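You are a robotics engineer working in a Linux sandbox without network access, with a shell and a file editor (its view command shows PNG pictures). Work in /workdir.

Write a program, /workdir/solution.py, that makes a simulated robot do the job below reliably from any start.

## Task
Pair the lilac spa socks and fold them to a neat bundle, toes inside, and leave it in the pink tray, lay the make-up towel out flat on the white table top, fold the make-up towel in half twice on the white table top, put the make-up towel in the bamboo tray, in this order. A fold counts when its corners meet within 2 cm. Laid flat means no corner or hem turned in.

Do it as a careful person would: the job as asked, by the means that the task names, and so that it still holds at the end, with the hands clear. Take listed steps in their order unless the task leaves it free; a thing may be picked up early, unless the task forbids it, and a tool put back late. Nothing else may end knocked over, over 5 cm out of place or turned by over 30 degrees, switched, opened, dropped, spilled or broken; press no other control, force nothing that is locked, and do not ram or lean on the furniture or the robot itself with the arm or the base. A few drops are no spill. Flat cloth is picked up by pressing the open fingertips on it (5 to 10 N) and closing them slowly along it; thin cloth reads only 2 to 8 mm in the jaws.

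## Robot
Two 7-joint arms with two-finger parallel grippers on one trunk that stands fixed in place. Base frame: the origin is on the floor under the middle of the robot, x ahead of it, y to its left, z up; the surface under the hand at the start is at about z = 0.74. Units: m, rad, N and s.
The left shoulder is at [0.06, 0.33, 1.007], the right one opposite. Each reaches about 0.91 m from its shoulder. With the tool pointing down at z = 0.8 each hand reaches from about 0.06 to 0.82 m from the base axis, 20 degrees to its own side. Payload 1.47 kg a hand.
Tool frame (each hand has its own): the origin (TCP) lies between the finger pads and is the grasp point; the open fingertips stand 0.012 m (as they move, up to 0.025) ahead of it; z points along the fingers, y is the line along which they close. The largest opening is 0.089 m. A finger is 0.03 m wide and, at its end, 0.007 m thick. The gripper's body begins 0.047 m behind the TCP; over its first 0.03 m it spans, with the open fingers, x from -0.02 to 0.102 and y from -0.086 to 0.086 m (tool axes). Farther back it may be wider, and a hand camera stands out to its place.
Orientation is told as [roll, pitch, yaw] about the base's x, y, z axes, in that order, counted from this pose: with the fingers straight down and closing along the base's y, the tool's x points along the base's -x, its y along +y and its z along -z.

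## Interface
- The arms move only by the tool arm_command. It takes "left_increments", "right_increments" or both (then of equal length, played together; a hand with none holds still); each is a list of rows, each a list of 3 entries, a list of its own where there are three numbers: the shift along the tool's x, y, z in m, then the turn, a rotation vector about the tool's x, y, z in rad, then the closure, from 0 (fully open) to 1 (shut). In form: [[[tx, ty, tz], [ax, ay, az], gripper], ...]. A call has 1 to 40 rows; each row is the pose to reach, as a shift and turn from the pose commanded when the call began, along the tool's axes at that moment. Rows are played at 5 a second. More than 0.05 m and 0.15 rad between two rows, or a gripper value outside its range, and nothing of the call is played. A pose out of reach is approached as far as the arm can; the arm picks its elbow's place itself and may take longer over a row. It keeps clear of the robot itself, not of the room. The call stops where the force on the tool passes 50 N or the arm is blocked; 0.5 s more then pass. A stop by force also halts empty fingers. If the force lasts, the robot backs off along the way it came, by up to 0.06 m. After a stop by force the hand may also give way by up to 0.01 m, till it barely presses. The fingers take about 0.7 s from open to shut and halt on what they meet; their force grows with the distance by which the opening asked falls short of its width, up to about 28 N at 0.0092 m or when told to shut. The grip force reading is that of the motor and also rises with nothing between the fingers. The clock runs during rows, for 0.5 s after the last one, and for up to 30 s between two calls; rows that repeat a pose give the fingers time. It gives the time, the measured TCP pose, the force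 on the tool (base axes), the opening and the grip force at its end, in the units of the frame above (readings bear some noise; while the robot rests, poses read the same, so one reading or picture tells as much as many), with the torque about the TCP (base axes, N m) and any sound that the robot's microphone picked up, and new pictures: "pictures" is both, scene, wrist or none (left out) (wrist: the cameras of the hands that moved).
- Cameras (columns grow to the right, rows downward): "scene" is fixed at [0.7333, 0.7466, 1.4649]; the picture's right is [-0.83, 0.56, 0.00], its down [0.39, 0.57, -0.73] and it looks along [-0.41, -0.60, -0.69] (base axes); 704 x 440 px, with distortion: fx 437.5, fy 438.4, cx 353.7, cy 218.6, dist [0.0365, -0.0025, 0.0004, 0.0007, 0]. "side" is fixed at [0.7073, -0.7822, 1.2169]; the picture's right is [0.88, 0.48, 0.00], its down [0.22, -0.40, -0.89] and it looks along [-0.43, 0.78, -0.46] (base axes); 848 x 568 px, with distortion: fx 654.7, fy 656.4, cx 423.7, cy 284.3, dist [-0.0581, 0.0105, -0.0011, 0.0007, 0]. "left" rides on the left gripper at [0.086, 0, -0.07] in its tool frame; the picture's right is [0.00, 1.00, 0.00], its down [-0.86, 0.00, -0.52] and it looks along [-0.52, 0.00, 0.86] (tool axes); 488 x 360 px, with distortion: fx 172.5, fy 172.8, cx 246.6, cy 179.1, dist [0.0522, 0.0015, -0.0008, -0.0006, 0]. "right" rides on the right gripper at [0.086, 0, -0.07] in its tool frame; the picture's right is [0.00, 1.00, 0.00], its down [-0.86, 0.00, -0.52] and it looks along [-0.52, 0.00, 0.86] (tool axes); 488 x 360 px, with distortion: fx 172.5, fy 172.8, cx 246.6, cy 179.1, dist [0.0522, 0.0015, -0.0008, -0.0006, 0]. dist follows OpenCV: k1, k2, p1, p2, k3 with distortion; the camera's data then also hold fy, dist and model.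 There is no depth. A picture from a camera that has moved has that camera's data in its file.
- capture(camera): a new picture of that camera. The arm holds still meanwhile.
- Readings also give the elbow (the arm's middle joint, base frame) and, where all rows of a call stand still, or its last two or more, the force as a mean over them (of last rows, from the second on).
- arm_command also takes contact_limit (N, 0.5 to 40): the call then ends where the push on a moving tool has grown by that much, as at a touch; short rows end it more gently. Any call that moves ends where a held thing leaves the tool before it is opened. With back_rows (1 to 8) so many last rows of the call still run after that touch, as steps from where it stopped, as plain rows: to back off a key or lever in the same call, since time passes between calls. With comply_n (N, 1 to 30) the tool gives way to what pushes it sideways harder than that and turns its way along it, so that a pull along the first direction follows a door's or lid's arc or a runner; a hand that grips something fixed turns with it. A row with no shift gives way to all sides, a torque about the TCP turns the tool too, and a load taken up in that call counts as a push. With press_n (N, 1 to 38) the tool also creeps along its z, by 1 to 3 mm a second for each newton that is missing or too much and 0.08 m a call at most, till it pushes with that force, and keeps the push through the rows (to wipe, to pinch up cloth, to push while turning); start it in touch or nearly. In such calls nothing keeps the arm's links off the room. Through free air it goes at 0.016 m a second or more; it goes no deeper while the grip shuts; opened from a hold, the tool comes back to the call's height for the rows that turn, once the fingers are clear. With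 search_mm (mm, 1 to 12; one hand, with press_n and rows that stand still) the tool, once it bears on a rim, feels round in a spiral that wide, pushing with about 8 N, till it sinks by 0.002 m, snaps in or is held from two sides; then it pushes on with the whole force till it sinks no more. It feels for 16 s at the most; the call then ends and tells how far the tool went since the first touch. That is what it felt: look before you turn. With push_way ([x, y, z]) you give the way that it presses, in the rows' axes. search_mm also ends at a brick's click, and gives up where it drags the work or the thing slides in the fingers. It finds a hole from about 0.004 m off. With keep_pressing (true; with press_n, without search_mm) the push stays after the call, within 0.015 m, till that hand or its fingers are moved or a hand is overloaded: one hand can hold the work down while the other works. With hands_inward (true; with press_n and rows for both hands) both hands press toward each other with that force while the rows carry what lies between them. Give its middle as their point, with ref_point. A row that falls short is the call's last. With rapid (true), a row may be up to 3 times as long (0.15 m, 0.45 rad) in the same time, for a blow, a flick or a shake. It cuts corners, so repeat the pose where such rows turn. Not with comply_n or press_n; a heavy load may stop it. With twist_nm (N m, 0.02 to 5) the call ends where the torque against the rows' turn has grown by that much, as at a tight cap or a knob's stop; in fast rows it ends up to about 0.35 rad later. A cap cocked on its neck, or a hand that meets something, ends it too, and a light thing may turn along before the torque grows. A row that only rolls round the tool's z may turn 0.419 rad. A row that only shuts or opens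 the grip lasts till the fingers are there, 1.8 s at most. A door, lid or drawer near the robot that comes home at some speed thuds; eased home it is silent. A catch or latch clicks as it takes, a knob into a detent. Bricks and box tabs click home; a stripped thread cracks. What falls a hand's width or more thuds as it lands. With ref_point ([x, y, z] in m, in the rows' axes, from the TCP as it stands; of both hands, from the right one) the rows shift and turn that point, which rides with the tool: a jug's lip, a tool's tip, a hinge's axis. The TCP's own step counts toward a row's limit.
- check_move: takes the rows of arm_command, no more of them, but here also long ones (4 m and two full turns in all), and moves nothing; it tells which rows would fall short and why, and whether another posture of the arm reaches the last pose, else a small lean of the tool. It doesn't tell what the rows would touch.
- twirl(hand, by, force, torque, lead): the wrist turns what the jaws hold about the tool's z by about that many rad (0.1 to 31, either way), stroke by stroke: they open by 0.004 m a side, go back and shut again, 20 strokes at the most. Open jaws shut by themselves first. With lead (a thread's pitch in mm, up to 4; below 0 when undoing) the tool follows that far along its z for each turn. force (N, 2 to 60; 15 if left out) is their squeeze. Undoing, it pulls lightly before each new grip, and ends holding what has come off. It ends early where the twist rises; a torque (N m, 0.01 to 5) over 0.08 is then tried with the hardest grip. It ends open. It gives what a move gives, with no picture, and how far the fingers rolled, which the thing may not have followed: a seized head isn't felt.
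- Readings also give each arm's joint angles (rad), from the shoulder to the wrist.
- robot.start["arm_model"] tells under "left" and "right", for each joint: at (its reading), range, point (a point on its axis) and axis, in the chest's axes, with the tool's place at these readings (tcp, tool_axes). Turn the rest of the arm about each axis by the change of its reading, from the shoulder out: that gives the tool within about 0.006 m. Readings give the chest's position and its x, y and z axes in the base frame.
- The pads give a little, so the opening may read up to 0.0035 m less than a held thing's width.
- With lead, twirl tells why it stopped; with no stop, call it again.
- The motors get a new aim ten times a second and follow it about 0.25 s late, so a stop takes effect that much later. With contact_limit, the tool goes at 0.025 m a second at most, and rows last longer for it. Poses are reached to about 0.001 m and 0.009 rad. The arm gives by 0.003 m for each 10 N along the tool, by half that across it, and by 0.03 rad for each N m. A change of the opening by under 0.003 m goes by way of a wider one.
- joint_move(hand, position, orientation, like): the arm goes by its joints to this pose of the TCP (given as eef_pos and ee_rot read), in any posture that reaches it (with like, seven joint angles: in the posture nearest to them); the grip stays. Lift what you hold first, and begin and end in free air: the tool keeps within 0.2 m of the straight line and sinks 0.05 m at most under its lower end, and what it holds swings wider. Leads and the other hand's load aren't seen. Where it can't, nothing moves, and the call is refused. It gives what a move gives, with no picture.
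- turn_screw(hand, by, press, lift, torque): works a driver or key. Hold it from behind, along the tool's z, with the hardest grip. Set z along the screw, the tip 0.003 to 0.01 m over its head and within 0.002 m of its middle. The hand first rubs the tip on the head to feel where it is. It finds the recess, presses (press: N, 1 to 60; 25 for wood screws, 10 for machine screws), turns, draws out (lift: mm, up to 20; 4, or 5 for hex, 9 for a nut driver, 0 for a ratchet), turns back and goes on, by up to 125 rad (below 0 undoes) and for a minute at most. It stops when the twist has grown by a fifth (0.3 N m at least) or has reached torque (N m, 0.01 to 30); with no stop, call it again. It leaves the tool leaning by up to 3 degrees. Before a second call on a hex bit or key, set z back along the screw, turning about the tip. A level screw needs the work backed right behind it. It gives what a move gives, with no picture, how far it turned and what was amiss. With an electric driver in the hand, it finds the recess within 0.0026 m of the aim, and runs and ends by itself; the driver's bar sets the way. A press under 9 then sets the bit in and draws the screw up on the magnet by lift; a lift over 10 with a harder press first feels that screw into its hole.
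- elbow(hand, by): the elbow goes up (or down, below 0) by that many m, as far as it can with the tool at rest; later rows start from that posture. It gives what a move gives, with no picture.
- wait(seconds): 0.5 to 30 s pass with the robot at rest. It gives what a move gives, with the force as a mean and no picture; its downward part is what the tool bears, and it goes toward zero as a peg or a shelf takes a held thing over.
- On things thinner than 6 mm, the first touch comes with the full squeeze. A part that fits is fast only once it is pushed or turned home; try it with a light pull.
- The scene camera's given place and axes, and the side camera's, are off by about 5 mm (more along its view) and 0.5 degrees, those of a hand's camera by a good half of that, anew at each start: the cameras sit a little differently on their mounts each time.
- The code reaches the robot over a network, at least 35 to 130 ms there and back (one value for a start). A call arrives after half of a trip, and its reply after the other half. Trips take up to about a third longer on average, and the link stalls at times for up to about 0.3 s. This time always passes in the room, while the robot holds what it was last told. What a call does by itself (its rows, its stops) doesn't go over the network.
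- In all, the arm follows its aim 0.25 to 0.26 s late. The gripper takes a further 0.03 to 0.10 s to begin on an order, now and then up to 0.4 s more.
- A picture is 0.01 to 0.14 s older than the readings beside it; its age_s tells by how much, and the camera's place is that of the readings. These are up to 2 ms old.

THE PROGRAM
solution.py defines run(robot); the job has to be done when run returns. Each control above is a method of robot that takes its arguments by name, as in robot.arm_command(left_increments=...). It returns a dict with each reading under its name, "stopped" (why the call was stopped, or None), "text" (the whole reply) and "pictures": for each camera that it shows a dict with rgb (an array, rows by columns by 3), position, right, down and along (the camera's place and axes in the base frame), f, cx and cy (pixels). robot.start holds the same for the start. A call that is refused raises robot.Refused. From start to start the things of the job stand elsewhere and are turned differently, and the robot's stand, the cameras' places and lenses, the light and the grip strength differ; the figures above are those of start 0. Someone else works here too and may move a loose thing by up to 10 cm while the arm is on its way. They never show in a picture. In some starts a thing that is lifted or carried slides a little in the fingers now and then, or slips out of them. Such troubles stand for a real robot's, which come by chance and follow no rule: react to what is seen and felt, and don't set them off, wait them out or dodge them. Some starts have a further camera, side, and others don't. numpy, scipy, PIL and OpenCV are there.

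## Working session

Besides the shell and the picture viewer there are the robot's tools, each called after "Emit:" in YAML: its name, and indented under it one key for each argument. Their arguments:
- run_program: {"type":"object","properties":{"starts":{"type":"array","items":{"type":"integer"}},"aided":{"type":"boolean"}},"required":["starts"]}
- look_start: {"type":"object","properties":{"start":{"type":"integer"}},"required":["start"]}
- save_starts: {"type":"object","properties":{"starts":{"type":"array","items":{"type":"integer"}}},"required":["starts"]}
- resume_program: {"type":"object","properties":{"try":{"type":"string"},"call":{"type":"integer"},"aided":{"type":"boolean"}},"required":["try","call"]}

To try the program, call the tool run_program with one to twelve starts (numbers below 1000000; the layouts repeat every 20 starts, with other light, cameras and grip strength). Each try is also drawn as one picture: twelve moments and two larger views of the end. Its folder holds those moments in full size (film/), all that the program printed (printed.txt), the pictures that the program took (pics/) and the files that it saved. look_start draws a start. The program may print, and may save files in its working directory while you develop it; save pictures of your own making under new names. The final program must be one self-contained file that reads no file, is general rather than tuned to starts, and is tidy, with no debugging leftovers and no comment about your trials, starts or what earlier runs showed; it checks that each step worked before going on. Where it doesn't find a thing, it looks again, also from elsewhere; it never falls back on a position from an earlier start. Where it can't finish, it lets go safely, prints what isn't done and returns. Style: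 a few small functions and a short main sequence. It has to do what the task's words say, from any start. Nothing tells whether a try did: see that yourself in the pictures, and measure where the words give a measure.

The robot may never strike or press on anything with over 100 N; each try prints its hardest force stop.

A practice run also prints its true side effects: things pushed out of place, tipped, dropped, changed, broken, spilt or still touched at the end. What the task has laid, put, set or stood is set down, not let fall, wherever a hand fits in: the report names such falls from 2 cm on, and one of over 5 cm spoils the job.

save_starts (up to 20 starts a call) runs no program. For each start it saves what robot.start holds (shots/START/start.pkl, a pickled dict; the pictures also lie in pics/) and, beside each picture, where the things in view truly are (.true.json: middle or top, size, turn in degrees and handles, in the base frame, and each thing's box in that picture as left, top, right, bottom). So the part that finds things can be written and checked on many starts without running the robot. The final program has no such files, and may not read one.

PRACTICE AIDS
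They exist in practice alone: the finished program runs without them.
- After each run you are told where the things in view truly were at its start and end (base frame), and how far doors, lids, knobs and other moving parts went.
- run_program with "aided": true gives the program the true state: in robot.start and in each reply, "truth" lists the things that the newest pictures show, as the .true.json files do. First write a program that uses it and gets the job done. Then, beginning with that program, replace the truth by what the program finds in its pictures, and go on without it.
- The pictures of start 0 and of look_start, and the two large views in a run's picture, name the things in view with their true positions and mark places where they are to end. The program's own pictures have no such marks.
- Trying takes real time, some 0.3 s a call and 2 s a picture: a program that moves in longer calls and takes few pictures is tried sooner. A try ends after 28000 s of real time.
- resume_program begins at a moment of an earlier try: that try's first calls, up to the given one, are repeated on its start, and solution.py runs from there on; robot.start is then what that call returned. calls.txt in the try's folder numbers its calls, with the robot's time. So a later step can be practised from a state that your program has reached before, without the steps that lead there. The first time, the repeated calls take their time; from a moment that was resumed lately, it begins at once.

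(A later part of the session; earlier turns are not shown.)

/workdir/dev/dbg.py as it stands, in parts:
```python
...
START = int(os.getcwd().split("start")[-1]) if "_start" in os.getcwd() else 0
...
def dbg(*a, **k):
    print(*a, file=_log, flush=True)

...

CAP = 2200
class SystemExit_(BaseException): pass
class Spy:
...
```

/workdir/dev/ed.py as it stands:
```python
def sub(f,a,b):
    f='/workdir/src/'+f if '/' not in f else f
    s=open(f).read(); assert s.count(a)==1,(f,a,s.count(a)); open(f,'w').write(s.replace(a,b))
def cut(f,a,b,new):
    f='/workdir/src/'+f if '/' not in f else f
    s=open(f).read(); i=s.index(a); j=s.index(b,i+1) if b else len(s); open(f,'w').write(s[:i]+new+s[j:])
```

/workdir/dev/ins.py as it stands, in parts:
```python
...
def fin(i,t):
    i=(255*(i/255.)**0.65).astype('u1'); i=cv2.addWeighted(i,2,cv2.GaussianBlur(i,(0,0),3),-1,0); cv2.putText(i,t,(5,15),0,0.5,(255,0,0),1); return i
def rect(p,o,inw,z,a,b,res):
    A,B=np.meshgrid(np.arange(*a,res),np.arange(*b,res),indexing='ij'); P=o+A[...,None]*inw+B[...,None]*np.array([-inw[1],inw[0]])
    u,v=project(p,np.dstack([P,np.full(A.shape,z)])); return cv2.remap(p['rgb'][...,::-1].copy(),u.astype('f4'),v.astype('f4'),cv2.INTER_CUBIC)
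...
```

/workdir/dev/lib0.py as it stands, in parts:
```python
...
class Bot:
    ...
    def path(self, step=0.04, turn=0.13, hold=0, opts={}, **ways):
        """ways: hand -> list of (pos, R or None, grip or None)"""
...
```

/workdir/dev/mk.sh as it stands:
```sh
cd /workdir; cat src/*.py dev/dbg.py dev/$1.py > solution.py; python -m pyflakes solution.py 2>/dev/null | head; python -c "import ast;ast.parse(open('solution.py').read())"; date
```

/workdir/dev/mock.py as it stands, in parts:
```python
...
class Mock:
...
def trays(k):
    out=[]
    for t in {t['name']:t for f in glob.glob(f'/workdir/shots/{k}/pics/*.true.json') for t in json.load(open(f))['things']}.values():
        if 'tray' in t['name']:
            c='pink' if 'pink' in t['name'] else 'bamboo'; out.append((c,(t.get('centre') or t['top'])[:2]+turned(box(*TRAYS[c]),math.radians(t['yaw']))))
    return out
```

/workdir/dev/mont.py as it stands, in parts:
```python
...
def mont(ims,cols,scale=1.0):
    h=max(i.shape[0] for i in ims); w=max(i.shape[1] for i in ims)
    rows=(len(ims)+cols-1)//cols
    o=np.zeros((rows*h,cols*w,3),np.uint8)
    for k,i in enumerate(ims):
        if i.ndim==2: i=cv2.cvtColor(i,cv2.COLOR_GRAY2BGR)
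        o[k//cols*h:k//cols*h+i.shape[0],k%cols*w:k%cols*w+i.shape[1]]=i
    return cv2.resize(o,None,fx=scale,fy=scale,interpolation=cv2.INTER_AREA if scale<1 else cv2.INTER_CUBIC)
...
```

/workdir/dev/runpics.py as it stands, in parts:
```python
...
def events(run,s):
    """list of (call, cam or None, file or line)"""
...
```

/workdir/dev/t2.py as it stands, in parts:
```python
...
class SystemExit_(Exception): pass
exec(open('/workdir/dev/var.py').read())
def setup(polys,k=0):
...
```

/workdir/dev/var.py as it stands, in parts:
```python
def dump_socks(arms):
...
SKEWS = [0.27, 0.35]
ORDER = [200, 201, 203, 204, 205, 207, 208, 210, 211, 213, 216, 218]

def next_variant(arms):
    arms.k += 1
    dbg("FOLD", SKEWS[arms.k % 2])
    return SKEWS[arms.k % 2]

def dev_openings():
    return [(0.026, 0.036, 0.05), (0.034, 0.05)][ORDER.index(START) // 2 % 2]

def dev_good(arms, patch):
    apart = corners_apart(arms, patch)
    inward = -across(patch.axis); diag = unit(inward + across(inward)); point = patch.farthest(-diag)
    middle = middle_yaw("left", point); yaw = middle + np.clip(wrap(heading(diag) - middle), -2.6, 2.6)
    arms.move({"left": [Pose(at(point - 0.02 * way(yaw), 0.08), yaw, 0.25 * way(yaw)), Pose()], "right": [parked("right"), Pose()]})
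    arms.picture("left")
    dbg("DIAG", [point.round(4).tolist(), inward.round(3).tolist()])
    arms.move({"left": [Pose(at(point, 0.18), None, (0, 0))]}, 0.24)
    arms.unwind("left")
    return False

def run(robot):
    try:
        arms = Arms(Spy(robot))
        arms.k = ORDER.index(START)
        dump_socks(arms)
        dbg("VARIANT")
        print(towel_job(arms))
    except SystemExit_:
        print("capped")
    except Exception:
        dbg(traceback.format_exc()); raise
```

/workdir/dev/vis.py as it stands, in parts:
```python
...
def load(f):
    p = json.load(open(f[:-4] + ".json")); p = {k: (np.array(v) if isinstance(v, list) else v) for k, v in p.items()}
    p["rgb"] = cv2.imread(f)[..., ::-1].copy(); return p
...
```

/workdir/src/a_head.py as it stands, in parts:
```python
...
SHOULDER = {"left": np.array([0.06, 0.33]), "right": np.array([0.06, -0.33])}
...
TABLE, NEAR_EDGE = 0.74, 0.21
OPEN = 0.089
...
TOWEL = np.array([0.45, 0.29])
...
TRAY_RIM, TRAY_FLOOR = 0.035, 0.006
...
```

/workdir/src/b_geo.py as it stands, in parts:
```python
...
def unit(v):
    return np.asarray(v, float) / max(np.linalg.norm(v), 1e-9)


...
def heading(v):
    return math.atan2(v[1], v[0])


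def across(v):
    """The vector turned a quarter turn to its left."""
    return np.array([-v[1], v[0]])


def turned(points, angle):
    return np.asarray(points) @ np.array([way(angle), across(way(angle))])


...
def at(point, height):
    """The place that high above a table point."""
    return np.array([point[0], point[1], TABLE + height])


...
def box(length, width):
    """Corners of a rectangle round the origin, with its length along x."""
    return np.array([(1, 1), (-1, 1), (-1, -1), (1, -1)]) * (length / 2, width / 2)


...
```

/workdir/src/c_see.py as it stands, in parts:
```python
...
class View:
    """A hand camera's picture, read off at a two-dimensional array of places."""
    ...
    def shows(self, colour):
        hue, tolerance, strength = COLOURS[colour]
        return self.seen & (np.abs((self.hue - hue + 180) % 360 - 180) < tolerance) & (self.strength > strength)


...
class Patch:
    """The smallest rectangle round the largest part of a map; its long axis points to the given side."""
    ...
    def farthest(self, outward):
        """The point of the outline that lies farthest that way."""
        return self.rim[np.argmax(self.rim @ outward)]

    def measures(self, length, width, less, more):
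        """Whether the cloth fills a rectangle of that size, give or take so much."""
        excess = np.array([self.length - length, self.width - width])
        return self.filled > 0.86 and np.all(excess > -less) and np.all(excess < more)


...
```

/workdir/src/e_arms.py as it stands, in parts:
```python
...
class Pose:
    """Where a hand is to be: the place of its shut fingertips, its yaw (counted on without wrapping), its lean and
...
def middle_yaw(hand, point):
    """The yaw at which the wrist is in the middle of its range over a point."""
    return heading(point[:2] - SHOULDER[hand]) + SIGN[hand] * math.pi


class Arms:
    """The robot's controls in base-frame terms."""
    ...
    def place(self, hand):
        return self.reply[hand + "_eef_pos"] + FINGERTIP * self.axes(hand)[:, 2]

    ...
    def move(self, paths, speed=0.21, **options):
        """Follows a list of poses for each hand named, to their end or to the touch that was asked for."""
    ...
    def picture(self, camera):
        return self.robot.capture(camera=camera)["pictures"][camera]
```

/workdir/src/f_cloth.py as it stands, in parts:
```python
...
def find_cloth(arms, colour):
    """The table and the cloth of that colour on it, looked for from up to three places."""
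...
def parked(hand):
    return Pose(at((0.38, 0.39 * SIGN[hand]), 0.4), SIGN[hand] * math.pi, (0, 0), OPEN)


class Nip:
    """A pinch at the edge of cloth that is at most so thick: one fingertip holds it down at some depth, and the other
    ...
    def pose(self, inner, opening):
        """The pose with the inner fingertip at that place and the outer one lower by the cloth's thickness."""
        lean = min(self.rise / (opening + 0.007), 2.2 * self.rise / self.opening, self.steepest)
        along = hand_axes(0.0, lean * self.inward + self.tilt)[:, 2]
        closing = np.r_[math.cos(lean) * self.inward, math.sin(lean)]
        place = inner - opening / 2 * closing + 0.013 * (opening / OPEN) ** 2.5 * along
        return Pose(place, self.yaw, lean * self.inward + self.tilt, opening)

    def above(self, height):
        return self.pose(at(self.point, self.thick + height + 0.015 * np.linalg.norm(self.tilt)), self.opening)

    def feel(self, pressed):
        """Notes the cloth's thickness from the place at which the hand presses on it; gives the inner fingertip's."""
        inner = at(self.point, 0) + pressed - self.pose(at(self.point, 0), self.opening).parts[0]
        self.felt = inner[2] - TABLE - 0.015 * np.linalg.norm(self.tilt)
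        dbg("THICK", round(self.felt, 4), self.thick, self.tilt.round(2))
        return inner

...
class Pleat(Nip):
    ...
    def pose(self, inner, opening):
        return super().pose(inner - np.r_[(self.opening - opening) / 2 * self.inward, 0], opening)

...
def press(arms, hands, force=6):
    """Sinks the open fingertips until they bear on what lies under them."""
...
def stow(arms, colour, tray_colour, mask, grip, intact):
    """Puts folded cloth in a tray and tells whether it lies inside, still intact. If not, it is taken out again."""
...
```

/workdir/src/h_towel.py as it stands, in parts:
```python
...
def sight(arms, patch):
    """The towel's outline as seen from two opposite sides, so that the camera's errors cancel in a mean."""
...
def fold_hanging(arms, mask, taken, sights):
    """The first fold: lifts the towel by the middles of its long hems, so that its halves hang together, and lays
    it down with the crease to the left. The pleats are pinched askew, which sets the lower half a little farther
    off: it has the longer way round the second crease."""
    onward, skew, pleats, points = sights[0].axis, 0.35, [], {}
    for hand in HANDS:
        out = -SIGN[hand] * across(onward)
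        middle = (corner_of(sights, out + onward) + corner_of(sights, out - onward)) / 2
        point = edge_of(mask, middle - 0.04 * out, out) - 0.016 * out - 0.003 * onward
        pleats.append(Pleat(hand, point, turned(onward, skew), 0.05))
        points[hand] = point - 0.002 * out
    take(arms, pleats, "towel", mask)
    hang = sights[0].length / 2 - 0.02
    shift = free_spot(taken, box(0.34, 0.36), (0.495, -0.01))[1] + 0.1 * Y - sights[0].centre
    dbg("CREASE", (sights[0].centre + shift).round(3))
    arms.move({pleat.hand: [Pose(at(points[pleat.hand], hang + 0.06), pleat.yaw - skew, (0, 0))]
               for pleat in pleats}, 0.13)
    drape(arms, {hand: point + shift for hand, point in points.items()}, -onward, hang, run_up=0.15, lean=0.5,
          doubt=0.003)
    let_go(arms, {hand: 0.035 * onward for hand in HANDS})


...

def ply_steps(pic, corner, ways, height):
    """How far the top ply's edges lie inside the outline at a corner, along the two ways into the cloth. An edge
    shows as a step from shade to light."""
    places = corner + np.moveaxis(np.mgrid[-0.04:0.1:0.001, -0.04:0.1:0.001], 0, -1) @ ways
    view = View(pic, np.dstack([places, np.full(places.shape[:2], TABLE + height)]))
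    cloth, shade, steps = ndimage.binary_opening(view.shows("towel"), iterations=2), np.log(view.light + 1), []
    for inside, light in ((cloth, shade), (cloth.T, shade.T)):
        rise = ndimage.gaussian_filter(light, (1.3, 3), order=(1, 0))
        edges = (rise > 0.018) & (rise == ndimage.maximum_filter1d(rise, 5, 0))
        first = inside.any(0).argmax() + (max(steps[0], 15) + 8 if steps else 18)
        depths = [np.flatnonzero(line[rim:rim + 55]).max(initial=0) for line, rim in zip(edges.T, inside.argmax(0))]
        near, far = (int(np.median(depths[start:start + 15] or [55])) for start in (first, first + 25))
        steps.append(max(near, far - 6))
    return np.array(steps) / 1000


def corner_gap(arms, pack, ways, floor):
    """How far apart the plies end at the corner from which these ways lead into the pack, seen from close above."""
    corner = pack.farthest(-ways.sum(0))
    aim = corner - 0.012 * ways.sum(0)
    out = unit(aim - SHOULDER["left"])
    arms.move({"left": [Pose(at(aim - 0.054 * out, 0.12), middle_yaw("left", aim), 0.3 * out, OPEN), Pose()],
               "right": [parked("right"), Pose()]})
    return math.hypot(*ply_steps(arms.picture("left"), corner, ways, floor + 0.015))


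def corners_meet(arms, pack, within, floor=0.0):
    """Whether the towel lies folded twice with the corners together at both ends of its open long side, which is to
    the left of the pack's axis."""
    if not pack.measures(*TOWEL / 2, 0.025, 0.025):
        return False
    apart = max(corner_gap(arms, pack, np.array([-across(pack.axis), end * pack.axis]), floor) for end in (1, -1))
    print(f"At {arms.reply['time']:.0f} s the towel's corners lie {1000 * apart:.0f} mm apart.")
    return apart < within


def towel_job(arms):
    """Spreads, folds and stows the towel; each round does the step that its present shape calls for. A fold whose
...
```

```bash
cd /workdir; f=$(grep -l "def stagger" -r old dev | head -1); echo $f; sed -n '/^def stagger/,/^def /p' $f | head -24; ls -d runs/02[01]_* | head -2; for d in runs/021_start20[0-4]; do grep -E "^VARIANT|^STEPS|^FOLD" -A1 $d/log.txt | grep -oE "^[A-Z]+|\[[0-9.]+\|" | tr '\n' ' '; echo; done; grep -A40 "^SIDE right" runs/021_start213/log.txt | head -22 | cut -c1-330
```

```text
dev/v1.py
def stagger(pic, corner, ways, height):
    places = corner + np.moveaxis(np.mgrid[-0.04:0.09:0.001, -0.04:0.09:0.001], 0, -1) @ ways
    view = View(pic, np.dstack([places, np.full(places.shape[:2], TABLE + height)]))
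    cloth, shade = ndimage.binary_opening(view.shows("towel"), iterations=2), np.log(view.light + 1)
    steps = []
    for inside, light in ((cloth, shade), (cloth.T, shade.T)):
        rise = ndimage.gaussian_filter(light, (1.3, 3), order=(1, 0))
        edges = (rise > TH) & (rise == ndimage.maximum_filter1d(rise, 5, 0))
        start = inside.any(0).argmax() + (max(steps[0], 15) + 8 if steps else 18)
        lines = [np.flatnonzero(edges[inside[:, line].argmax():, line][:55]) for line in range(start, start + 15)]
        steps.append(int(np.median([line.max(initial=0) for line in lines])))
    return np.array(steps)/1000
TH=float(os.environ.get('TH',0.02))
if __name__=='__main__':
  ims=[]
  for d in items(sys.argv[1],sys.argv[3:]):
    p=load(d['pics'][0]); z=0.015+0.006*(not d['low'])
    t=''
    for TH in (0.012,0.018,0.026):
        f=stagger(p,d['pt'],np.array([d['inw'],across(d['inw'])]),z); t+=f"{1000*f[0]:.0f},{1000*f[1]:.0f} "
    r=0.0004
    i=fin(rect(p,d['pt'],d['inw'],TABLE+z,(-0.025,0.055),(-0.02,0.07),r)[:200,:225],f"{d['s']}#{d['n']}{'' if d['low'] else ' T'}")
    cv2.putText(i,t,(10,190),0,0.55,(255,255,255),1)
    for t in range(0,200,25): cv2.line(i,(0,t),(5,t),(0,0,255),1)
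runs/020_start180
runs/020_start181
VARIANT [33.7| FOLD [194.0| FOLD [272.9| STEPS [359.1| 
VARIANT [29.0| FOLD [211.9| STEPS [291.0| FOLD [460.9| 
VARIANT [38.9| FOLD [175.3| FOLD [213.9| STEPS [294.9| 
VARIANT [38.6| FOLD [169.8| STEPS [244.7| FOLD [418.5| STEPS [501.3| 
SIDE right 0.2992 0.0253
  #109 [209.3|5] arm 13  L p=[0.6403, 0.0745, 0.8796] r=[-0.054, 0.003, -1.604] q=[0.7, 0.7, -0.4, 1.3, 0.3, 1.2, 1.8] F=[0.0, -0.7, 0.1] w=0.0379 g=0.1 R p=[0.6335, -0.0999, 0.8813] r=[0.057, -0.005, 1.543] q=[0.7, 0.7, -0.5, 1.4, 0.4, 1.2, 1.8] F=[-0.8, -0.4, -0.7] w=0.0368 g=0.1
  #110 capture left pic 39 ('lila', [0.318, 0.467, 0.763], [[0.252, 0.458, 0.789], [0.366, 0.414, 0.756], [0.391, 0.518, 0.757], [0.298, 0.513, 0.754]], 0.805, None) ('lila', [0.4, -0.593, 0.79], [[0.35, -0.547, 0.79], [0.327, -0.646, 0.792], [0.476, -0.614, 0.783], [0.471, -0.559, 0.78]], 0.812, None) ('make', [0.496, -0.01, 0.
UNMOVED left 0.0087
  #111 capture right pic 40 ('lila', [0.318, 0.467, 0.763], [[0.252, 0.458, 0.789], [0.366, 0.414, 0.756], [0.391, 0.518, 0.757], [0.298, 0.513, 0.754]], 0.805, None) ('lila', [0.4, -0.593, 0.79], [[0.35, -0.547, 0.79], [0.327, -0.646, 0.792], [0.476, -0.614, 0.783], [0.471, -0.559, 0.78]], 0.812, None) ('make', [0.496, -0.01, 0
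UNMOVED right 0.0014
  #112 [212.1|5] arm 5  L p=[0.639, 0.0735, 0.7767] r=[-0.054, 0.003, -1.604] q=[0.7, 0.9, -0.4, 1.4, 0.4, 1.0, 1.7] F=[1.2, 1.0, -0.2] w=0.0379 g=0.1 R p=[0.6339, -0.1014, 0.7744] r=[0.057, 0.003, 1.536] q=[0.7, 0.8, -0.4, 1.5, 0.4, 1.0, 1.7] F=[0.1, -0.1, 0.0] w=0.0368 g=0.1
  #113 [213.6|6] arm 4 {'press_n': 10} L p=[0.6399, 0.0734, 0.7684] r=[-0.056, 0.0, -1.597] q=[0.7, 0.9, -0.4, 1.4, 0.4, 1.0, 1.7] F=[-3.1, 1.4, 8.0] w=0.0388 g=2.5 R p=[0.6347, -0.101, 0.7688] r=[0.059, 0.002, 1.536] q=[0.7, 0.8, -0.4, 1.5, 0.4, 1.0, 1.7] F=[-3.1, -1.6, 9.7] w=0.0377 g=2.1
THICK 0.006 0.007 [-0. -0.]
THICK 0.0063 0.007 [-0. -0.]
  #114 [218.6|34] arm 15  L p=[0.6296, 0.0748, 0.7698] r=[-0.351, 0.0, -1.607] q=[0.5, 1.1, -0.3, 0.8, 0.4, 1.5, 1.8] F=[1.9, 1.3, 10.0] w=0.0075 g=20.9 R p=[0.6241, -0.099, 0.7691] r=[0.353, -0.006, 1.541] q=[0.5, 1.1, -0.4, 1.0, 0.4, 1.5, 1.8] F=[2.0, 1.6, 8.5] w=0.0079 g=16.5
  #115 [220.1|8] arm 2  L p=[0.6271, 0.0738, 0.7759] r=[-0.355, -0.003, -1.607] q=[0.5, 1.1, -0.3, 0.9, 0.4, 1.5, 1.8] F=[-0.9, 0.0, 3.5] w=0.0047 g=27.8 R p=[0.6219, -0.1008, 0.7753] r=[0.356, 0.004, 1.539] q=[0.5, 1.0, -0.4, 1.0, 0.4, 1.5, 1.8] F=[0.1, 0.9, 1.3] w=0.0049 g=27.7
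  #116 capture left pic 41 ('lila', [0.318, 0.467, 0.763], [[0.252, 0.458, 0.789], [0.366, 0.414, 0.756], [0.391, 0.518, 0.757], [0.298, 0.513, 0.754]], 0.805, None) ('lila', [0.4, -0.593, 0.79], [[0.35, -0.547, 0.79], [0.327, -0.646, 0.792], [0.476, -0.614, 0.783], [0.471, -0.559, 0.78]], 0.812, None) ('make', [0.492, -0.01, 0.
  #117 capture right pic 42 ('lila', [0.318, 0.467, 0.763], [[0.252, 0.458, 0.789], [0.366, 0.414, 0.756], [0.391, 0.518, 0.757], [0.298, 0.513, 0.754]], 0.805, None) ('lila', [0.4, -0.593, 0.79], [[0.35, -0.547, 0.79], [0.327, -0.646, 0.792], [0.476, -0.614, 0.783], [0.471, -0.559, 0.78]], 0.812, None) ('make', [0.492, -0.01, 0
  #118 capture side pic 43 ('lila', [0.318, 0.467, 0.763], [[0.252, 0.458, 0.789], [0.366, 0.414, 0.756], [0.391, 0.518, 0.757], [0.298, 0.513, 0.754]], 0.805, None) ('lila', [0.4, -0.593, 0.79], [[0.35, -0.547, 0.79], [0.327, -0.646, 0.792], [0.476, -0.614, 0.783], [0.471, -0.559, 0.78]], 0.812, None) ('make', [0.492, -0.01, 0.
  #119 [223.7|21] arm 12  L p=[0.4175, 0.0812, 0.8524] r=[0.124, 0.003, -1.602] q=[1.1, 0.0, -0.4, 2.4, -0.1, 0.6, 2.3] F=[0.2, -1.7, 0.0] w=0.0047 g=27.9 R p=[0.4045, -0.094, 0.8541] r=[-0.131, -0.005, 1.543] q=[1.1, -0.1, -0.4, 2.5, -0.2, 0.6, 2.4] F=[-0.5, 1.8, -0.5] w=0.0043 g=27.8
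  #120 capture left pic 44 ('lila', [0.318, 0.467, 0.763], [[0.252, 0.458, 0.789], [0.366, 0.414, 0.756], [0.391, 0.518, 0.757], [0.298, 0.513, 0.754]], 0.805, None) ('lila', [0.4, -0.593, 0.79], [[0.35, -0.547, 0.79], [0.327, -0.646, 0.792], [0.476, -0.614, 0.783], [0.471, -0.559, 0.78]], 0.812, None) ('make', [0.43, -0.008, 0.
  #121 capture right pic 45 ('lila', [0.318, 0.467, 0.763], [[0.252, 0.458, 0.789], [0.366, 0.414, 0.756], [0.391, 0.518, 0.757], [0.298, 0.513, 0.754]], 0.805, None) ('lila', [0.4, -0.593, 0.79], [[0.35, -0.547, 0.79], [0.327, -0.646, 0.792], [0.476, -0.614, 0.783], [0.471, -0.559, 0.78]], 0.812, None) ('make', [0.43, -0.008, 0
  #122 capture side pic 46 ('lila', [0.318, 0.467, 0.763], [[0.252, 0.458, 0.789], [0.366, 0.414, 0.756], [0.391, 0.518, 0.757], [0.298, 0.513, 0.754]], 0.805, None) ('lila', [0.4, -0.593, 0.79], [[0.35, -0.547, 0.79], [0.327, -0.646, 0.792], [0.476, -0.614, 0.783], [0.471, -0.559, 0.78]], 0.812, None) ('make', [0.43, -0.008, 0.
  #123 [225.7|10] arm 5  L p=[0.3682, 0.081, 0.7872] r=[0.213, -0.003, -1.6] q=[1.1, 0.1, -0.4, 2.6, -0.4, 0.3, 2.6] F=[0.0, -0.2, 4.9] w=0.0047 g=27.5 R p=[0.3506, -0.0909, 0.7854] r=[-0.204, -0.002, 1.54] q=[1.1, 0.0, -0.4, 2.7, -0.4, 0.3, 2.7] F=[0.9, 0.4, 3.3] w=0.0048 g=27.9
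  #124 capture left pic 47 ('lila', [0.318, 0.467, 0.763], [[0.252, 0.458, 0.789], [0.366, 0.414, 0.756], [0.391, 0.518, 0.757], [0.298, 0.513, 0.754]], 0.805, None) ('lila', [0.4, -0.593, 0.79], [[0.35, -0.547, 0.79], [0.327, -0.646, 0.792], [0.476, -0.614, 0.783], [0.471, -0.559, 0.78]], 0.812, None) ('make', [0.415, -0.007, 0
  #125 capture right pic 48 ('lila', [0.318, 0.467, 0.763], [[0.252, 0.458, 0.789], [0.366, 0.414, 0.756], [0.391, 0.518, 0.757], [0.298, 0.513, 0.754]], 0.805, None) ('lila', [0.4, -0.593, 0.79], [[0.35, -0.547, 0.79], [0.327, -0.646, 0.792], [0.476, -0.614, 0.783], [0.471, -0.559, 0.78]], 0.812, None) ('make', [0.415, -0.007, 
```

```bash
cd /workdir; cp -r src old/src12; cat > /tmp/e.py <<'EOF'
exec(open('/workdir/dev/ed.py').read())
cut('h_towel.py','def ply_steps','def corners_meet','''def ply_steps(pic, corner, ways, height):
    """Where a corner of the outline truly is, and how far the top ply's edges lie inside it along the two ways into
    the cloth. An edge shows as a step from shade to light."""
    places = corner + np.moveaxis(np.mgrid[-0.04:0.1:0.001, -0.04:0.1:0.001], 0, -1) @ ways
    view = View(pic, np.dstack([places, np.full(places.shape[:2], TABLE + height)]))
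    cloth, shade = ndimage.binary_opening(view.shows("towel"), iterations=2), np.log(view.light + 1)
    outer, steps = [], []
    for inside, light in ((cloth, shade), (cloth.T, shade.T)):
        rise, rims = ndimage.gaussian_filter(light, (1.3, 3), order=(1, 0)), inside.argmax(0)
        edges = (rise > 0.018) & (rise == ndimage.maximum_filter1d(rise, 5, 0))
        first = min(inside.any(0).argmax() + (max(steps[0], 15) + 8 if steps else 18), 100)
        depths = [np.flatnonzero(line[rim:rim + 55]).max(initial=0) for line, rim in zip(edges.T, rims)]
        near, far = (int(np.median(depths[start:start + 15])) for start in (first, first + 25))
        outer.append(np.median(rims[first:first + 15]))
        steps.append(max(near, far - 6))
    return places[0, 0] + np.array(outer) / 1000 @ ways, np.array(steps) / 1000


def look_at_corner(arms, corner, ways, floor):
    """The place of a corner of the folded towel and the steps between its plies, seen from close above."""
    aim = corner - 0.012 * ways.sum(0)
    out = unit(aim - SHOULDER["left"])
    arms.move({"left": [Pose(at(aim - 0.054 * out, 0.12), middle_yaw("left", aim), 0.3 * out, OPEN), Pose()],
               "right": [parked("right"), Pose()]})
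    return ply_steps(arms.picture("left"), corner, ways, floor + 0.015)


''')
s=open('/workdir/dev/var.py').read(); s=s[:s.index('SKEWS =')]
open('/workdir/dev/str.py','w').write(s+'''
ORDER = [200, 201, 203, 204, 205, 207, 208, 210, 211, 213, 216, 218]

def stroke(arms, kind, corner, ways, steps, floor):
    shift = -np.clip(steps, 0, 0.022) * [1, 0.8] @ ways
    if kind == "B":
        nip = Nip("left", corner + np.array([0.021, 0.022]) @ ways, ways[0], 0.03, 0.01)
        arms.move({"left": [nip.above(floor + 0.05), nip.above(floor + 0.012)]})
        press(arms, ["left"], 6)
        inner = nip.feel(arms.place("left"))
        arms.picture("left")
        arms.move({"left": [nip.pose(inner - np.r_[s * ways[0], 0], nip.opening - s) for s in np.linspace(0, max(-shift @ ways[0], 0.013), 5)[1:]] + [Pose()]}, press_n=6)
    else:
        spot = corner + (np.clip(steps, 0, 0.03) + [0.035, 0.022]) @ ways
        arms.move({"left": [Pose(at(spot, floor + 0.06), None, (0, 0), 0), Pose(at(spot, floor + 0.022))]})
        press(arms, ["left"], 3)
        arms.picture("left")
        if kind == "A":
            arms.move({"left": [Pose(arms.place("left") + [*shift, 0]), Pose()]}, 0.02, press_n=3)
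        else:
            up = arms.place("left") + [0, 0, 0.003]
            arms.move({"left": [Pose(up), Pose(), Pose(up + [*shift, 0]), Pose()]}, 0.02)
    arms.picture("left")
    arms.move({"left": [Pose(arms.place("left") + [0, 0, 0.04])]}, 0.1)

def tidy(arms, pack, floor):
    ways = np.array([-across(pack.axis), pack.axis]); corner = pack.farthest(-ways.sum(0)); last = 1
    for n in range(6 if not floor else 3):
        corner, steps = look_at_corner(arms, corner, ways, floor)
        dbg("STEPS", [steps.tolist(), pack.centre.round(4).tolist(), corner.round(4).tolist(), ways[0].round(3).tolist(), floor])
        now = math.hypot(*steps)
        if now < 0.009 or n == (5 if not floor else 2): break
        arms.k += now > last - 0.003; last = now
        dbg("STROKE", "ABC"[arms.k % 3])
        stroke(arms, "ABC"[arms.k % 3], corner, ways, steps, floor)
    return True

def corners_meet(arms, pack, within, floor=0.0):
    return (floor or pack.measures(*TOWEL / 2, 0.025, 0.025)) and tidy(arms, pack, floor)

def halved(arms, mask):
    patch, size = Patch(mask, X), (TOWEL[1], TOWEL[0] / 2)
    return patch.measures(*size, 0.02, np.array([0.036, 0.022])) and sight(arms, patch)

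def shots(*a): pass

def run(robot):
    try:
        arms = Arms(Spy(robot))
        arms.k = ORDER.index(START)
        dump_socks(arms)
        dbg("VARIANT")
        print(towel_job(arms))
    except SystemExit_:
        print("capped")
    except Exception:
        dbg(traceback.format_exc()); raise
''')
sub('h_towel.py','sights[0].axis, 0.35,','sights[0].axis, 0.24,')
sub('/workdir/dev/dbg.py','CAP = 2200','CAP = 1700')
EOF
python /tmp/e.py; cat > dev/t5.py <<'EOF'
exec(open('/workdir/dev/mock.py').read())
exec(open('/workdir/dev/str.py').read())
ps=ply_steps
def ply_steps(*a):
    c,s=ps(*a); print('     corner shift',(c-a[1]).round(4)); return c,np.array([0.02,0.006])
for k in (3,17,19):
    m=Mock(k,True); m.w=0.008; m.polys=trays(k)+[('towel',np.array([0.41,-0.02])+turned(box(0.228,0.155),1.55))]; A=Arms(m); A.k=0
    T,mask=find_cloth(A,'towel'); print('--',k)
    real=lay_in_tray
    def lay_in_tray(arms,tray,*a,real=real):
        r=real(arms,tray,*a); m.polys=trays(k)+[('towel',tray.centre+turned(box(0.228,0.155),heading(tray.axis)))]; return r
    patch=Patch(mask)
    if k==3: corners_meet(A,patch,0.02); print(m.t)
    print(stow(A,'towel','bamboo',mask,(-across(patch.axis),0.012,0.07),lambda pack: corners_meet(A,pack,0.02,TRAY_FLOOR)))
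    lay_in_tray=real
EOF
python dev/t5.py | grep -v STEPS | cut -c1-120 | tail -50; sh dev/mk.sh str
```

```text
    THICK 0.0035 0.01 [0. 0.]
     corner shift [0. 0.]
49.599999999999994
    TRAY bamboo 1.09 [0.608 0.364] 90
    UNMOVED left -0.0018
    THICK 0.0125 0.012 [0. 0.]
    BARE 0.0038
    TRAY bamboo 0.92 [0.604 0.352] 90
    BARE 0.006
    TRAY bamboo 0.52 [0.612 0.364] 90
    TRAY bamboo end [0.612 0.364] 0.0 [0.22, 0.15, 1.016, 0.034]
     corner shift [-0.003 -0.005]
    STROKE B
    THICK 0.0035 0.01 [0. 0.]
     corner shift [-0.001 -0.001]
    STROKE C
     corner shift [0. 0.]
True
-- 17
    TRAY bamboo 1.05 [0.768 0.476] 160
    UNMOVED left -0.0018
    THICK 0.0125 0.012 [0. 0.]
    BARE 0.007
    TRAY bamboo 0.92 [0.804 0.476] 160
    BARE 0.0053
    TRAY bamboo 0.54 [0.784 0.484] 160
    TRAY bamboo end [0.784 0.484] 0.0 [0.222, 0.151, 0.996, 0.033]
     corner shift [ 0.0056 -0.0052]
    STROKE A
     corner shift [ 0.0009 -0.0003]
    STROKE B
    THICK -0.0013 0.01 [ 0.5  -0.18]
     corner shift [0. 0.]
True
-- 19
    TRAY bamboo 1.04 [0.8   0.484] 38
    UNMOVED left -0.0017
    THICK 0.0125 0.012 [0. 0.]
    BARE 0.0076
    TRAY bamboo 0.91 [0.824 0.508] 38
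    BARE 0.0049
    TRAY bamboo 0.53 [0.808 0.492] 38
    TRAY bamboo end [0.808 0.492] 0.0 [0.221, 0.148, 1.002, 0.033]
     corner shift [-0.0064  0.0002]
    STROKE A
     corner shift [0. 0.]
    STROKE B
    THICK 0.0035 0.01 [0. 0.]
     corner shift [0. 0.]
True
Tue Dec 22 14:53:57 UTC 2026
```

```bash
cd /workdir; sed -i 's/None, (0, 0), 0), Pose(at(spot, floor + 0.022))/None, (0, 0), 0.003), Pose(at(spot, floor + 0.022))/' dev/str.py; grep -c "0.003), Pose(at(spot" dev/str.py; sh dev/mk.sh str
```

```text
1
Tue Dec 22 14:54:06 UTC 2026
```

Emit:
run_program:
  starts: [200,201,203,204,205,207,208,210,211,213,216,218]
  aided: true

```text
start 200: the program ran to its end; ended at 433 s after 210 calls; force stops 0; side effects: spa towel is still touched; picture: runs/023_start200/film.png
truly, at the start (base frame, m): pink tray top [0.316, 0.382, 0.746], turned -83.0 degrees; lilac spa sock middle [0.583, -0.013, 0.743]; lilac spa sock middle [0.325, 0.016, 0.743]; make-up towel middle [0.328, -0.29, 0.761]; white table top top [0.584, -0.1, 0.74], turned -90.0 degrees; bamboo tray top [0.569, 0.375, 0.746], turned -90.0 degrees; bamboo tray middle [0.569, 0.375, 0.757], turned -90.0 degrees; pink tray middle [0.316, 0.382, 0.757], turned -83.0 degrees
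truly, at the end (base frame, m): pink tray top [0.316, 0.382, 0.746], turned -83.0 degrees; lilac spa sock middle [0.434, -0.595, 0.798]; lilac spa sock middle [0.337, 0.458, 0.772]; make-up towel middle [0.389, -0.014, 0.753]; white table top top [0.584, -0.1, 0.74], turned -90.0 degrees; bamboo tray top [0.569, 0.375, 0.746], turned -90.0 degrees; pink tray middle [0.316, 0.382, 0.757], turned -83.0 degrees; bamboo tray middle [0.569, 0.375, 0.757], turned -90.0 degrees
At 110 s a step is given up: no long hem of the towel shows
At 209 s a step is given up: no long hem of the towel shows
capped

start 201: the program ran to its end; ended at 482 s after 282 calls; force stops 0; side effects: spa towel is still touched; picture: runs/023_start201/film.png
truly, at the start (base frame, m): pink tray top [0.357, 0.403, 0.746], turned -109.0 degrees; lilac spa sock middle [0.535, 0.038, 0.743]; lilac spa sock middle [0.373, 0.011, 0.743]; make-up towel middle [0.355, -0.297, 0.761]; white table top top [0.584, -0.1, 0.74], turned -90.0 degrees; bamboo tray top [0.772, 0.425, 0.746], turned -84.0 degrees; pink tray middle [0.357, 0.403, 0.757], turned -109.0 degrees
truly, at the end (base frame, m): pink tray top [0.357, 0.403, 0.746], turned -109.0 degrees; lilac spa sock middle [0.399, -0.6, 0.797]; lilac spa sock middle [0.33, 0.476, 0.773]; make-up towel middle [0.318, -0.027, 0.752]; white table top top [0.584, -0.1, 0.74], turned -90.0 degrees; bamboo tray top [0.772, 0.425, 0.746], turned -84.0 degrees; folded blue t-shirt middle [0.388, -0.584, 0.769], turned -89.0 degrees
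At 370 s a step is given up: the towel has been moved
At 456 s a step is given up: the towel has been moved
capped

start 203: the program ran to its end; ended at 501 s after 230 calls; force stops 0; side effects: spa towel is still touched; picture: runs/023_start203/film.png
truly, at the start (base frame, m): pink tray top [0.361, 0.381, 0.746], turned -85.0 degrees; lilac spa sock middle [0.424, 0.012, 0.743]; lilac spa sock middle [0.634, 0.017, 0.743]; make-up towel middle [0.44, -0.282, 0.762]; white table top top [0.634, -0.1, 0.74], turned -90.0 degrees; bamboo tray top [0.619, 0.375, 0.746], turned -90.0 degrees; pink tray middle [0.361, 0.381, 0.757], turned -85.0 degrees; bamboo tray middle [0.619, 0.375, 0.757], turned -90.0 degrees
truly, at the end (base frame, m): pink tray top [0.361, 0.381, 0.746], turned -85.0 degrees; lilac spa sock middle [0.326, 0.462, 0.775]; lilac spa sock middle [0.422, -0.599, 0.798]; make-up towel middle [0.501, -0.097, 0.744]; white table top top [0.634, -0.1, 0.74], turned -90.0 degrees; bamboo tray top [0.619, 0.375, 0.746], turned -90.0 degrees
At 169 s a step is given up: the towel has been moved
capped

start 204: the program ran to its end; ended at 284 s after 134 calls; force stops 0; side effects: none; picture: runs/023_start204/film.png
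truly, at the start (base frame, m): pink tray top [0.379, 0.394, 0.746], turned -92.0 degrees; lilac spa sock middle [0.336, 0.062, 0.743]; lilac spa sock middle [0.614, 0.103, 0.743]; make-up towel middle [0.384, -0.246, 0.761]; white table top top [0.634, -0.05, 0.74], turned -90.0 degrees; bamboo tray top [0.619, 0.425, 0.746], turned -90.0 degrees; green t-shirt middle [0.762, -0.49, 0.785]; folded blue t-shirt middle [0.438, -0.534, 0.769], turned -89.0 degrees; folded grey t-shirt middle [0.455, -0.529, 0.749], turned -91.0 degrees; pink tray middle [0.379, 0.394, 0.757], turned -92.0 degrees; bamboo tray middle [0.619, 0.425, 0.757], turned -90.0 degrees
truly, at the end (base frame, m): pink tray top [0.379, 0.394, 0.746], turned -92.0 degrees; lilac spa sock middle [0.308, 0.463, 0.77]; lilac spa sock middle [0.439, -0.603, 0.8]; make-up towel middle [0.634, 0.421, 0.763]; white table top top [0.634, -0.05, 0.74], turned -90.0 degrees; bamboo tray top [0.619, 0.425, 0.746], turned -90.0 degrees; pink tray middle [0.379, 0.394, 0.757], turned -92.0 degrees; bamboo tray middle [0.619, 0.425, 0.757], turned -90.0 degrees; folded blue t-shirt middle [0.438, -0.534, 0.769], turned -89.0 degrees; folded grey t-shirt middle [0.455, -0.529, 0.749], turned -91.0 degrees
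True

start 205: the program ran to its end; ended at 461 s after 248 calls; force stops 0; side effects: none; picture: runs/023_start205/film.png
truly, at the start (base frame, m): pink tray top [0.332, 0.287, 0.746], turned -92.0 degrees; lilac spa sock middle [0.373, -0.049, 0.743]; lilac spa sock middle [0.584, -0.047, 0.743]; make-up towel middle [0.348, -0.364, 0.762]; white table top top [0.584, -0.15, 0.74], turned -90.0 degrees; bamboo tray top [0.574, 0.326, 0.746], turned -91.0 degrees; pink tray middle [0.332, 0.287, 0.757], turned -92.0 degrees; bamboo tray middle [0.574, 0.326, 0.757], turned -91.0 degrees; folded blue t-shirt middle [0.388, -0.634, 0.769], turned -89.0 degrees; folded grey t-shirt middle [0.405, -0.629, 0.749], turned -91.0 degrees; green t-shirt middle [0.712, -0.59, 0.785]
truly, at the end (base frame, m): pink tray top [0.332, 0.287, 0.746], turned -92.0 degrees; lilac spa sock middle [0.338, 0.462, 0.755]; lilac spa sock middle [0.409, -0.596, 0.8]; make-up towel middle [0.563, 0.306, 0.759]; white table top top [0.584, -0.15, 0.74], turned -90.0 degrees; bamboo tray top [0.574, 0.326, 0.746], turned -91.0 degrees; pink tray middle [0.332, 0.287, 0.757], turned -92.0 degrees; bamboo tray middle [0.574, 0.326, 0.757], turned -91.0 degrees
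At 369 s a step is given up: the towel has been moved
True

start 207: the program ran to its end; ended at 508 s after 323 calls; force stops 0; side effects: none; picture: runs/023_start207/film.png
truly, at the start (base frame, m): pink tray top [0.372, 0.402, 0.746], turned -102.0 degrees; lilac spa sock middle [0.286, 0.047, 0.743]; lilac spa sock middle [0.564, 0.059, 0.743]; make-up towel middle [0.37, -0.296, 0.762]; white table top top [0.584, -0.1, 0.74], turned -90.0 degrees; bamboo tray top [0.77, 0.42, 0.746], turned 123.0 degrees; pink tray middle [0.372, 0.402, 0.757], turned -102.0 degrees
truly, at the end (base frame, m): pink tray top [0.372, 0.402, 0.746], turned -102.0 degrees; lilac spa sock middle [0.314, 0.463, 0.771]; lilac spa sock middle [0.434, -0.598, 0.802]; make-up towel middle [0.292, -0.029, 0.751]; white table top top [0.584, -0.1, 0.74], turned -90.0 degrees; bamboo tray top [0.77, 0.42, 0.746], turned 123.0 degrees; folded blue t-shirt middle [0.388, -0.584, 0.769], turned -89.0 degrees
At 325 s a step is given up: the towel has been moved
At 391 s a step is given up: the towel has been moved
At 460 s a step is given up: the towel has been moved
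capped

start 208: the program ran to its end; ended at 326 s after 165 calls; force stops 0; side effects: none; picture: runs/023_start208/film.png
truly, at the start (base frame, m): pink tray top [0.37, 0.374, 0.746], turned -96.0 degrees; lilac spa sock middle [0.324, 0.071, 0.743]; lilac spa sock middle [0.584, 0.1, 0.743]; make-up towel middle [0.362, -0.248, 0.761]; white table top top [0.584, -0.05, 0.74], turned -90.0 degrees; bamboo tray top [0.755, 0.486, 0.746], turned -91.0 degrees; pink tray middle [0.37, 0.374, 0.757], turned -96.0 degrees
truly, at the end (base frame, m): pink tray top [0.37, 0.374, 0.746], turned -96.0 degrees; lilac spa sock middle [0.323, 0.465, 0.772]; lilac spa sock middle [0.399, -0.613, 0.795]; make-up towel middle [0.752, 0.486, 0.76]; white table top top [0.584, -0.05, 0.74], turned -90.0 degrees; bamboo tray top [0.755, 0.486, 0.746], turned -91.0 degrees; bamboo tray middle [0.755, 0.486, 0.757], turned -91.0 degrees; pink tray middle [0.37, 0.374, 0.757], turned -96.0 degrees; folded blue t-shirt middle [0.388, -0.534, 0.769], turned -89.0 degrees; folded grey t-shirt middle [0.405, -0.529, 0.749], turned -91.0 degrees
True

start 210: the program ran to its end; ended at 415 s after 192 calls; force stops 0; side effects: spa towel is still touched; picture: runs/023_start210/film.png
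truly, at the start (base frame, m): pink tray top [0.35, 0.438, 0.746], turned -88.0 degrees; lilac spa sock middle [0.341, 0.145, 0.743]; lilac spa sock middle [0.585, 0.098, 0.743]; make-up towel middle [0.422, -0.197, 0.762]; white table top top [0.634, 0.0, 0.74], turned -90.0 degrees; bamboo tray top [0.619, 0.475, 0.746], turned -90.0 degrees; pink tray middle [0.35, 0.438, 0.757], turned -88.0 degrees; folded blue t-shirt middle [0.438, -0.484, 0.769], turned -89.0 degrees; folded grey t-shirt middle [0.455, -0.479, 0.749], turned -91.0 degrees
truly, at the end (base frame, m): pink tray top [0.35, 0.438, 0.746], turned -88.0 degrees; lilac spa sock middle [0.31, 0.457, 0.763]; lilac spa sock middle [0.404, -0.597, 0.792]; make-up towel middle [0.498, -0.014, 0.998]; white table top top [0.634, 0.0, 0.74], turned -90.0 degrees; bamboo tray top [0.619, 0.475, 0.746], turned -90.0 degrees
capped

start 211: the program ran to its end; ended at 447 s after 215 calls; force stops 0; side effects: spa towel is still touched; picture: runs/023_start211/film.png
truly, at the start (base frame, m): pink tray top [0.315, 0.428, 0.746], turned -95.0 degrees; lilac spa sock middle [0.584, 0.079, 0.742]; lilac spa sock middle [0.573, 0.105, 0.744]; make-up towel middle [0.332, -0.243, 0.761]; white table top top [0.584, -0.05, 0.74], turned -90.0 degrees; bamboo tray top [0.569, 0.425, 0.746], turned -90.0 degrees; bamboo tray middle [0.569, 0.425, 0.757], turned -90.0 degrees; pink tray middle [0.315, 0.428, 0.757], turned -95.0 degrees; folded blue t-shirt middle [0.388, -0.534, 0.769], turned -89.0 degrees; folded grey t-shirt middle [0.405, -0.529, 0.749], turned -91.0 degrees
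truly, at the end (base frame, m): pink tray top [0.315, 0.428, 0.746], turned -95.0 degrees; lilac spa sock middle [0.4, -0.621, 0.794]; lilac spa sock middle [0.312, 0.46, 0.764]; make-up towel middle [0.415, -0.019, 0.753]; white table top top [0.584, -0.05, 0.74], turned -90.0 degrees; bamboo tray top [0.569, 0.425, 0.746], turned -90.0 degrees; folded blue t-shirt middle [0.388, -0.534, 0.769], turned -89.0 degrees; folded grey t-shirt middle [0.405, -0.529, 0.749], turned -91.0 degrees
At 157 s a step is given up: the fingers caught no cloth
capped

start 213: the program ran to its end; ended at 498 s after 292 calls; force stops 0; side effects: spa towel is still touched; picture: runs/023_start213/film.png
truly, at the start (base frame, m): pink tray top [0.371, 0.422, 0.746], turned -86.0 degrees; lilac spa sock middle [0.423, 0.071, 0.743]; lilac spa sock middle [0.584, 0.036, 0.743]; make-up towel middle [0.407, -0.253, 0.761]; white table top top [0.634, -0.05, 0.74], turned -90.0 degrees; bamboo tray top [0.619, 0.425, 0.746], turned -90.0 degrees; pink tray middle [0.371, 0.422, 0.757], turned -86.0 degrees; bamboo tray middle [0.619, 0.425, 0.757], turned -90.0 degrees
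truly, at the end (base frame, m): pink tray top [0.371, 0.422, 0.746], turned -86.0 degrees; lilac spa sock middle [0.318, 0.471, 0.764]; lilac spa sock middle [0.411, -0.587, 0.791]; make-up towel middle [0.476, -0.016, 1.256]; white table top top [0.634, -0.05, 0.74], turned -90.0 degrees; bamboo tray top [0.619, 0.425, 0.746], turned -90.0 degrees
At 301 s a step is given up: the towel has been moved
At 380 s a step is given up: the towel has been moved
At 454 s a step is given up: the towel has been moved
capped

start 216: the program ran to its end; ended at 454 s after 260 calls; force stops 0; side effects: none; picture: runs/023_start216/film.png
truly, at the start (base frame, m): pink tray top [0.315, 0.375, 0.746], turned -89.0 degrees; lilac spa sock middle [0.324, 0.034, 0.743]; lilac spa sock middle [0.583, 0.028, 0.743]; make-up towel middle [0.349, -0.314, 0.761]; white table top top [0.584, -0.1, 0.74], turned -90.0 degrees; bamboo tray top [0.578, 0.377, 0.746], turned -93.0 degrees; green t-shirt middle [0.712, -0.541, 0.785]; folded blue t-shirt middle [0.388, -0.584, 0.769], turned -89.0 degrees; folded grey t-shirt middle [0.405, -0.579, 0.749], turned -91.0 degrees; pink tray middle [0.315, 0.375, 0.757], turned -89.0 degrees; bamboo tray middle [0.578, 0.377, 0.757], turned -93.0 degrees
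truly, at the end (base frame, m): pink tray top [0.315, 0.375, 0.746], turned -89.0 degrees; lilac spa sock middle [0.317, 0.458, 0.774]; lilac spa sock middle [0.409, -0.599, 0.797]; make-up towel middle [0.598, 0.378, 0.762]; white table top top [0.584, -0.1, 0.74], turned -90.0 degrees; bamboo tray top [0.578, 0.377, 0.746], turned -93.0 degrees; bamboo tray middle [0.578, 0.377, 0.757], turned -93.0 degrees; pink tray middle [0.315, 0.375, 0.757], turned -89.0 degrees; folded blue t-shirt middle [0.388, -0.584, 0.769], turned -89.0 degrees
At 305 s a step is given up: the towel has been moved
At 384 s a step is given up: the towel has been moved
True

start 218: the program ran to its end; ended at 477 s after 292 calls; force stops 0; side effects: spa towel is still touched; picture: runs/023_start218/film.png
truly, at the start (base frame, m): pink tray top [0.301, 0.375, 0.746], turned -89.0 degrees; lilac spa sock middle [0.534, 0.033, 0.743]; lilac spa sock middle [0.374, -0.007, 0.743]; make-up towel middle [0.327, -0.312, 0.761]; white table top top [0.584, -0.1, 0.74], turned -90.0 degrees; bamboo tray top [0.577, 0.383, 0.746], turned -92.0 degrees; bamboo tray middle [0.577, 0.383, 0.757], turned -92.0 degrees; pink tray middle [0.301, 0.375, 0.757], turned -89.0 degrees
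truly, at the end (base frame, m): pink tray top [0.301, 0.375, 0.746], turned -89.0 degrees; lilac spa sock middle [0.402, -0.59, 0.797]; lilac spa sock middle [0.325, 0.46, 0.778]; make-up towel middle [0.366, -0.107, 0.751]; white table top top [0.584, -0.1, 0.74], turned -90.0 degrees; bamboo tray top [0.577, 0.383, 0.746], turned -92.0 degrees; folded grey t-shirt middle [0.405, -0.579, 0.749], turned -91.0 degrees; folded blue t-shirt middle [0.388, -0.584, 0.769], turned -89.0 degrees
At 365 s a step is given up: the towel has been moved
At 440 s a step is given up: the towel has been moved
capped
```

```bash
cd /workdir; cat > dev/s1.py <<'EOF'
import glob,sys,numpy as np
for d in sorted(glob.glob(f'runs/{sys.argv[1]}_start*')):
    o=[]; pc=None
    for l in open(d+'/log.txt'):
        if l.startswith('SIDE right'): o.append('\n   half'+l[10:17].strip()); pc=None
        if l.startswith('LOOK') and pc is not None: o.append('|'); pc=None
        if l.startswith('STROKE'): o.append(l[7])
        if l.startswith('STEPS'):
            st,_,c,w,fl=eval(l[6:]); c=np.array(c)
            mv='' if pc is None or np.linalg.norm(c-pc)>0.1 else f"({-(c-pc)@w*1000:+.0f})"
            o.append(f"{mv}{'T' if fl else ''}{st[0]*1000:.0f},{st[1]*1000:.0f}"); pc=c
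    print(d[-3:],*o)
EOF
python dev/s1.py 023
```

```text
200 
   half0.3196
201 
   half0.3015 15,8 B (+6)19,3 C (+18)19,4 A (+20)19,3 B (-1)14,5 B (-10)19,3 | 17,3 B (+5)19,3 C (+19)19,3 A (+20)19,3 B (+9)15,0 B (-5)14,0 | 20,3 B
203 
   half0.2988
204 
   half0.3086 7,3 T6,0
205 
   half0.2994 14,7 B (+8)14,9 C (+15)10,9 C (+11)10,9 A (+11)0,8 | 11,7 A (+12)0,7 T23,1 A (+21)T22,2 B (+11)T20,1
207 
   half0.3064 21,5 C (+21)18,6 A (+19)18,4 B (+5)11,2 B (-13)9,2 C (-19)7,2 | 16,1 C (+16)15,2 A (+17)14,2 B (+7)12,2 C (-2)8,3 | 15,2 C (+16)14,2 A (+15)14,2 B (+6)9,2 B (-4)7,0 | 13,0 B (+7)13,0 C (+16)14,2 A
208 
   half0.3 12,5 A (+12)13,6 B (+8)7,5 T4,2
210
211 
   half0.3005 8,6 C
213 
   half0.3018 9,6 A (+8)10,6 B (+9)15,3 C (+15)15,3 A (+16)15,3 B (+6)13,3 | 17,2 B (+9)14,3 C (+13)14,3 A (+16)14,4 B (+8)13,4 C (+14)15,3 | 13,3 C (+11)14,3 A (+14)13,3 B (+8)11,3 C (-3)6,2 |
216 
   half0.3088 21,13 B (+6)3,14 B (+7)6,12 C (+7)6,11 A (+6)6,11 B (+5)8,10 | 8,9 B (+8)7,9 C (+7)8,8 A (+7)7,9 B (+6)5,9 C (+6)5,8 | 5,8 C (+5)4,8 T1,0
218 
   half0.3186 13,17 C (+12)11,15 A (+10)11,14 B (+4)8,14 C (+7)7,13 A (+4)6,13 | 6,13 A (+6)5,13 B (+3)5,15 C (+5)5,14 A (+3)4,13 B (+6)4,14 | 5,14 B (+6)5,13 C (+6)4,13 A
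```

```bash
cd /workdir; cat > dev/s2.py <<'EOF'
import sys; sys.path.insert(0,'/workdir/dev')
from ins import rect, fin
from vis import *; from mont import mont; from runpics import *
ims=[]
for s,which in (('201',(0,1)),('207',(0,)),('216',(0,)),('213',(0,)),('208',(0,))):
    L=[]; k=-1; kind=''
    for n,c,l in events('023',s):
        if c=='left': L.append(l)
        elif c: pass
        elif l.startswith('STROKE'): kind=l[7]; k+=kind=='B'
        elif l.startswith('STEPS'):
            if kind=='B' and k in which:
                for j,f in enumerate(L[-4:]):
                    p=load(f)
                    if j in (0,3): i=rect(p,np.array(pt),np.array(inw),0.755,(-0.025,0.07),(-0.02,0.17),0.0006)[:150,:300]
                    else: i=cv2.resize(np.ascontiguousarray(p['rgb'][135:210,170:320,::-1]),(300,150),interpolation=cv2.INTER_CUBIC)
                    ims.append(fin(np.ascontiguousarray(i),f"{s}#{n}"))
            st,centre,pt,inw,fl=eval(l[6:]); kind=''
cv2.imwrite('/workdir/dev/a.png',mont(ims,4))
EOF
python dev/s2.py; grep -A8 "^STROKE B" runs/023_start201/log.txt | grep -v capture | head -8 | sed 's/q=\[[^]]*\]//g' | cut -c1-200
```

```text
STROKE B
  #154 [313.3|3] arm 8  L p=[0.3519, -0.1018, 0.7838] r=[-0.071, 0.004, 1.429]  F=[0.0, 0.5, -0.4] w=0.0421 g=0.1
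  #155 [314.7|5] arm 4 {'press_n': 6} L p=[0.3516, -0.1023, 0.7766] r=[-0.073, 0.004, 1.431]  F=[-0.8, -0.5, 3.0] w=0.0421 g=0.1
  #156 [316.1|6] arm 4 {'press_n': 6} L p=[0.3528, -0.1024, 0.7751] r=[-0.077, 0.005, 1.433]  F=[0.2, 0.7, 4.9] w=0.0424 g=0.3
THICK 0.0137 0.01 [0. 0.]
  #158 [317.7|8] arm 5 {'press_n': 6} L p=[0.3474, -0.1018, 0.776] r=[-0.105, 0.003, 1.431]  F=[3.2, 0.3, 6.6] w=0.026 g=4.3
  #160 [318.9|5] arm 3  L p=[0.3446, -0.1012, 0.8121] r=[-0.098, -0.002, 1.428]  F=[-0.6, 0.7, -0.5] w=0.0248 g=0.1
--
```

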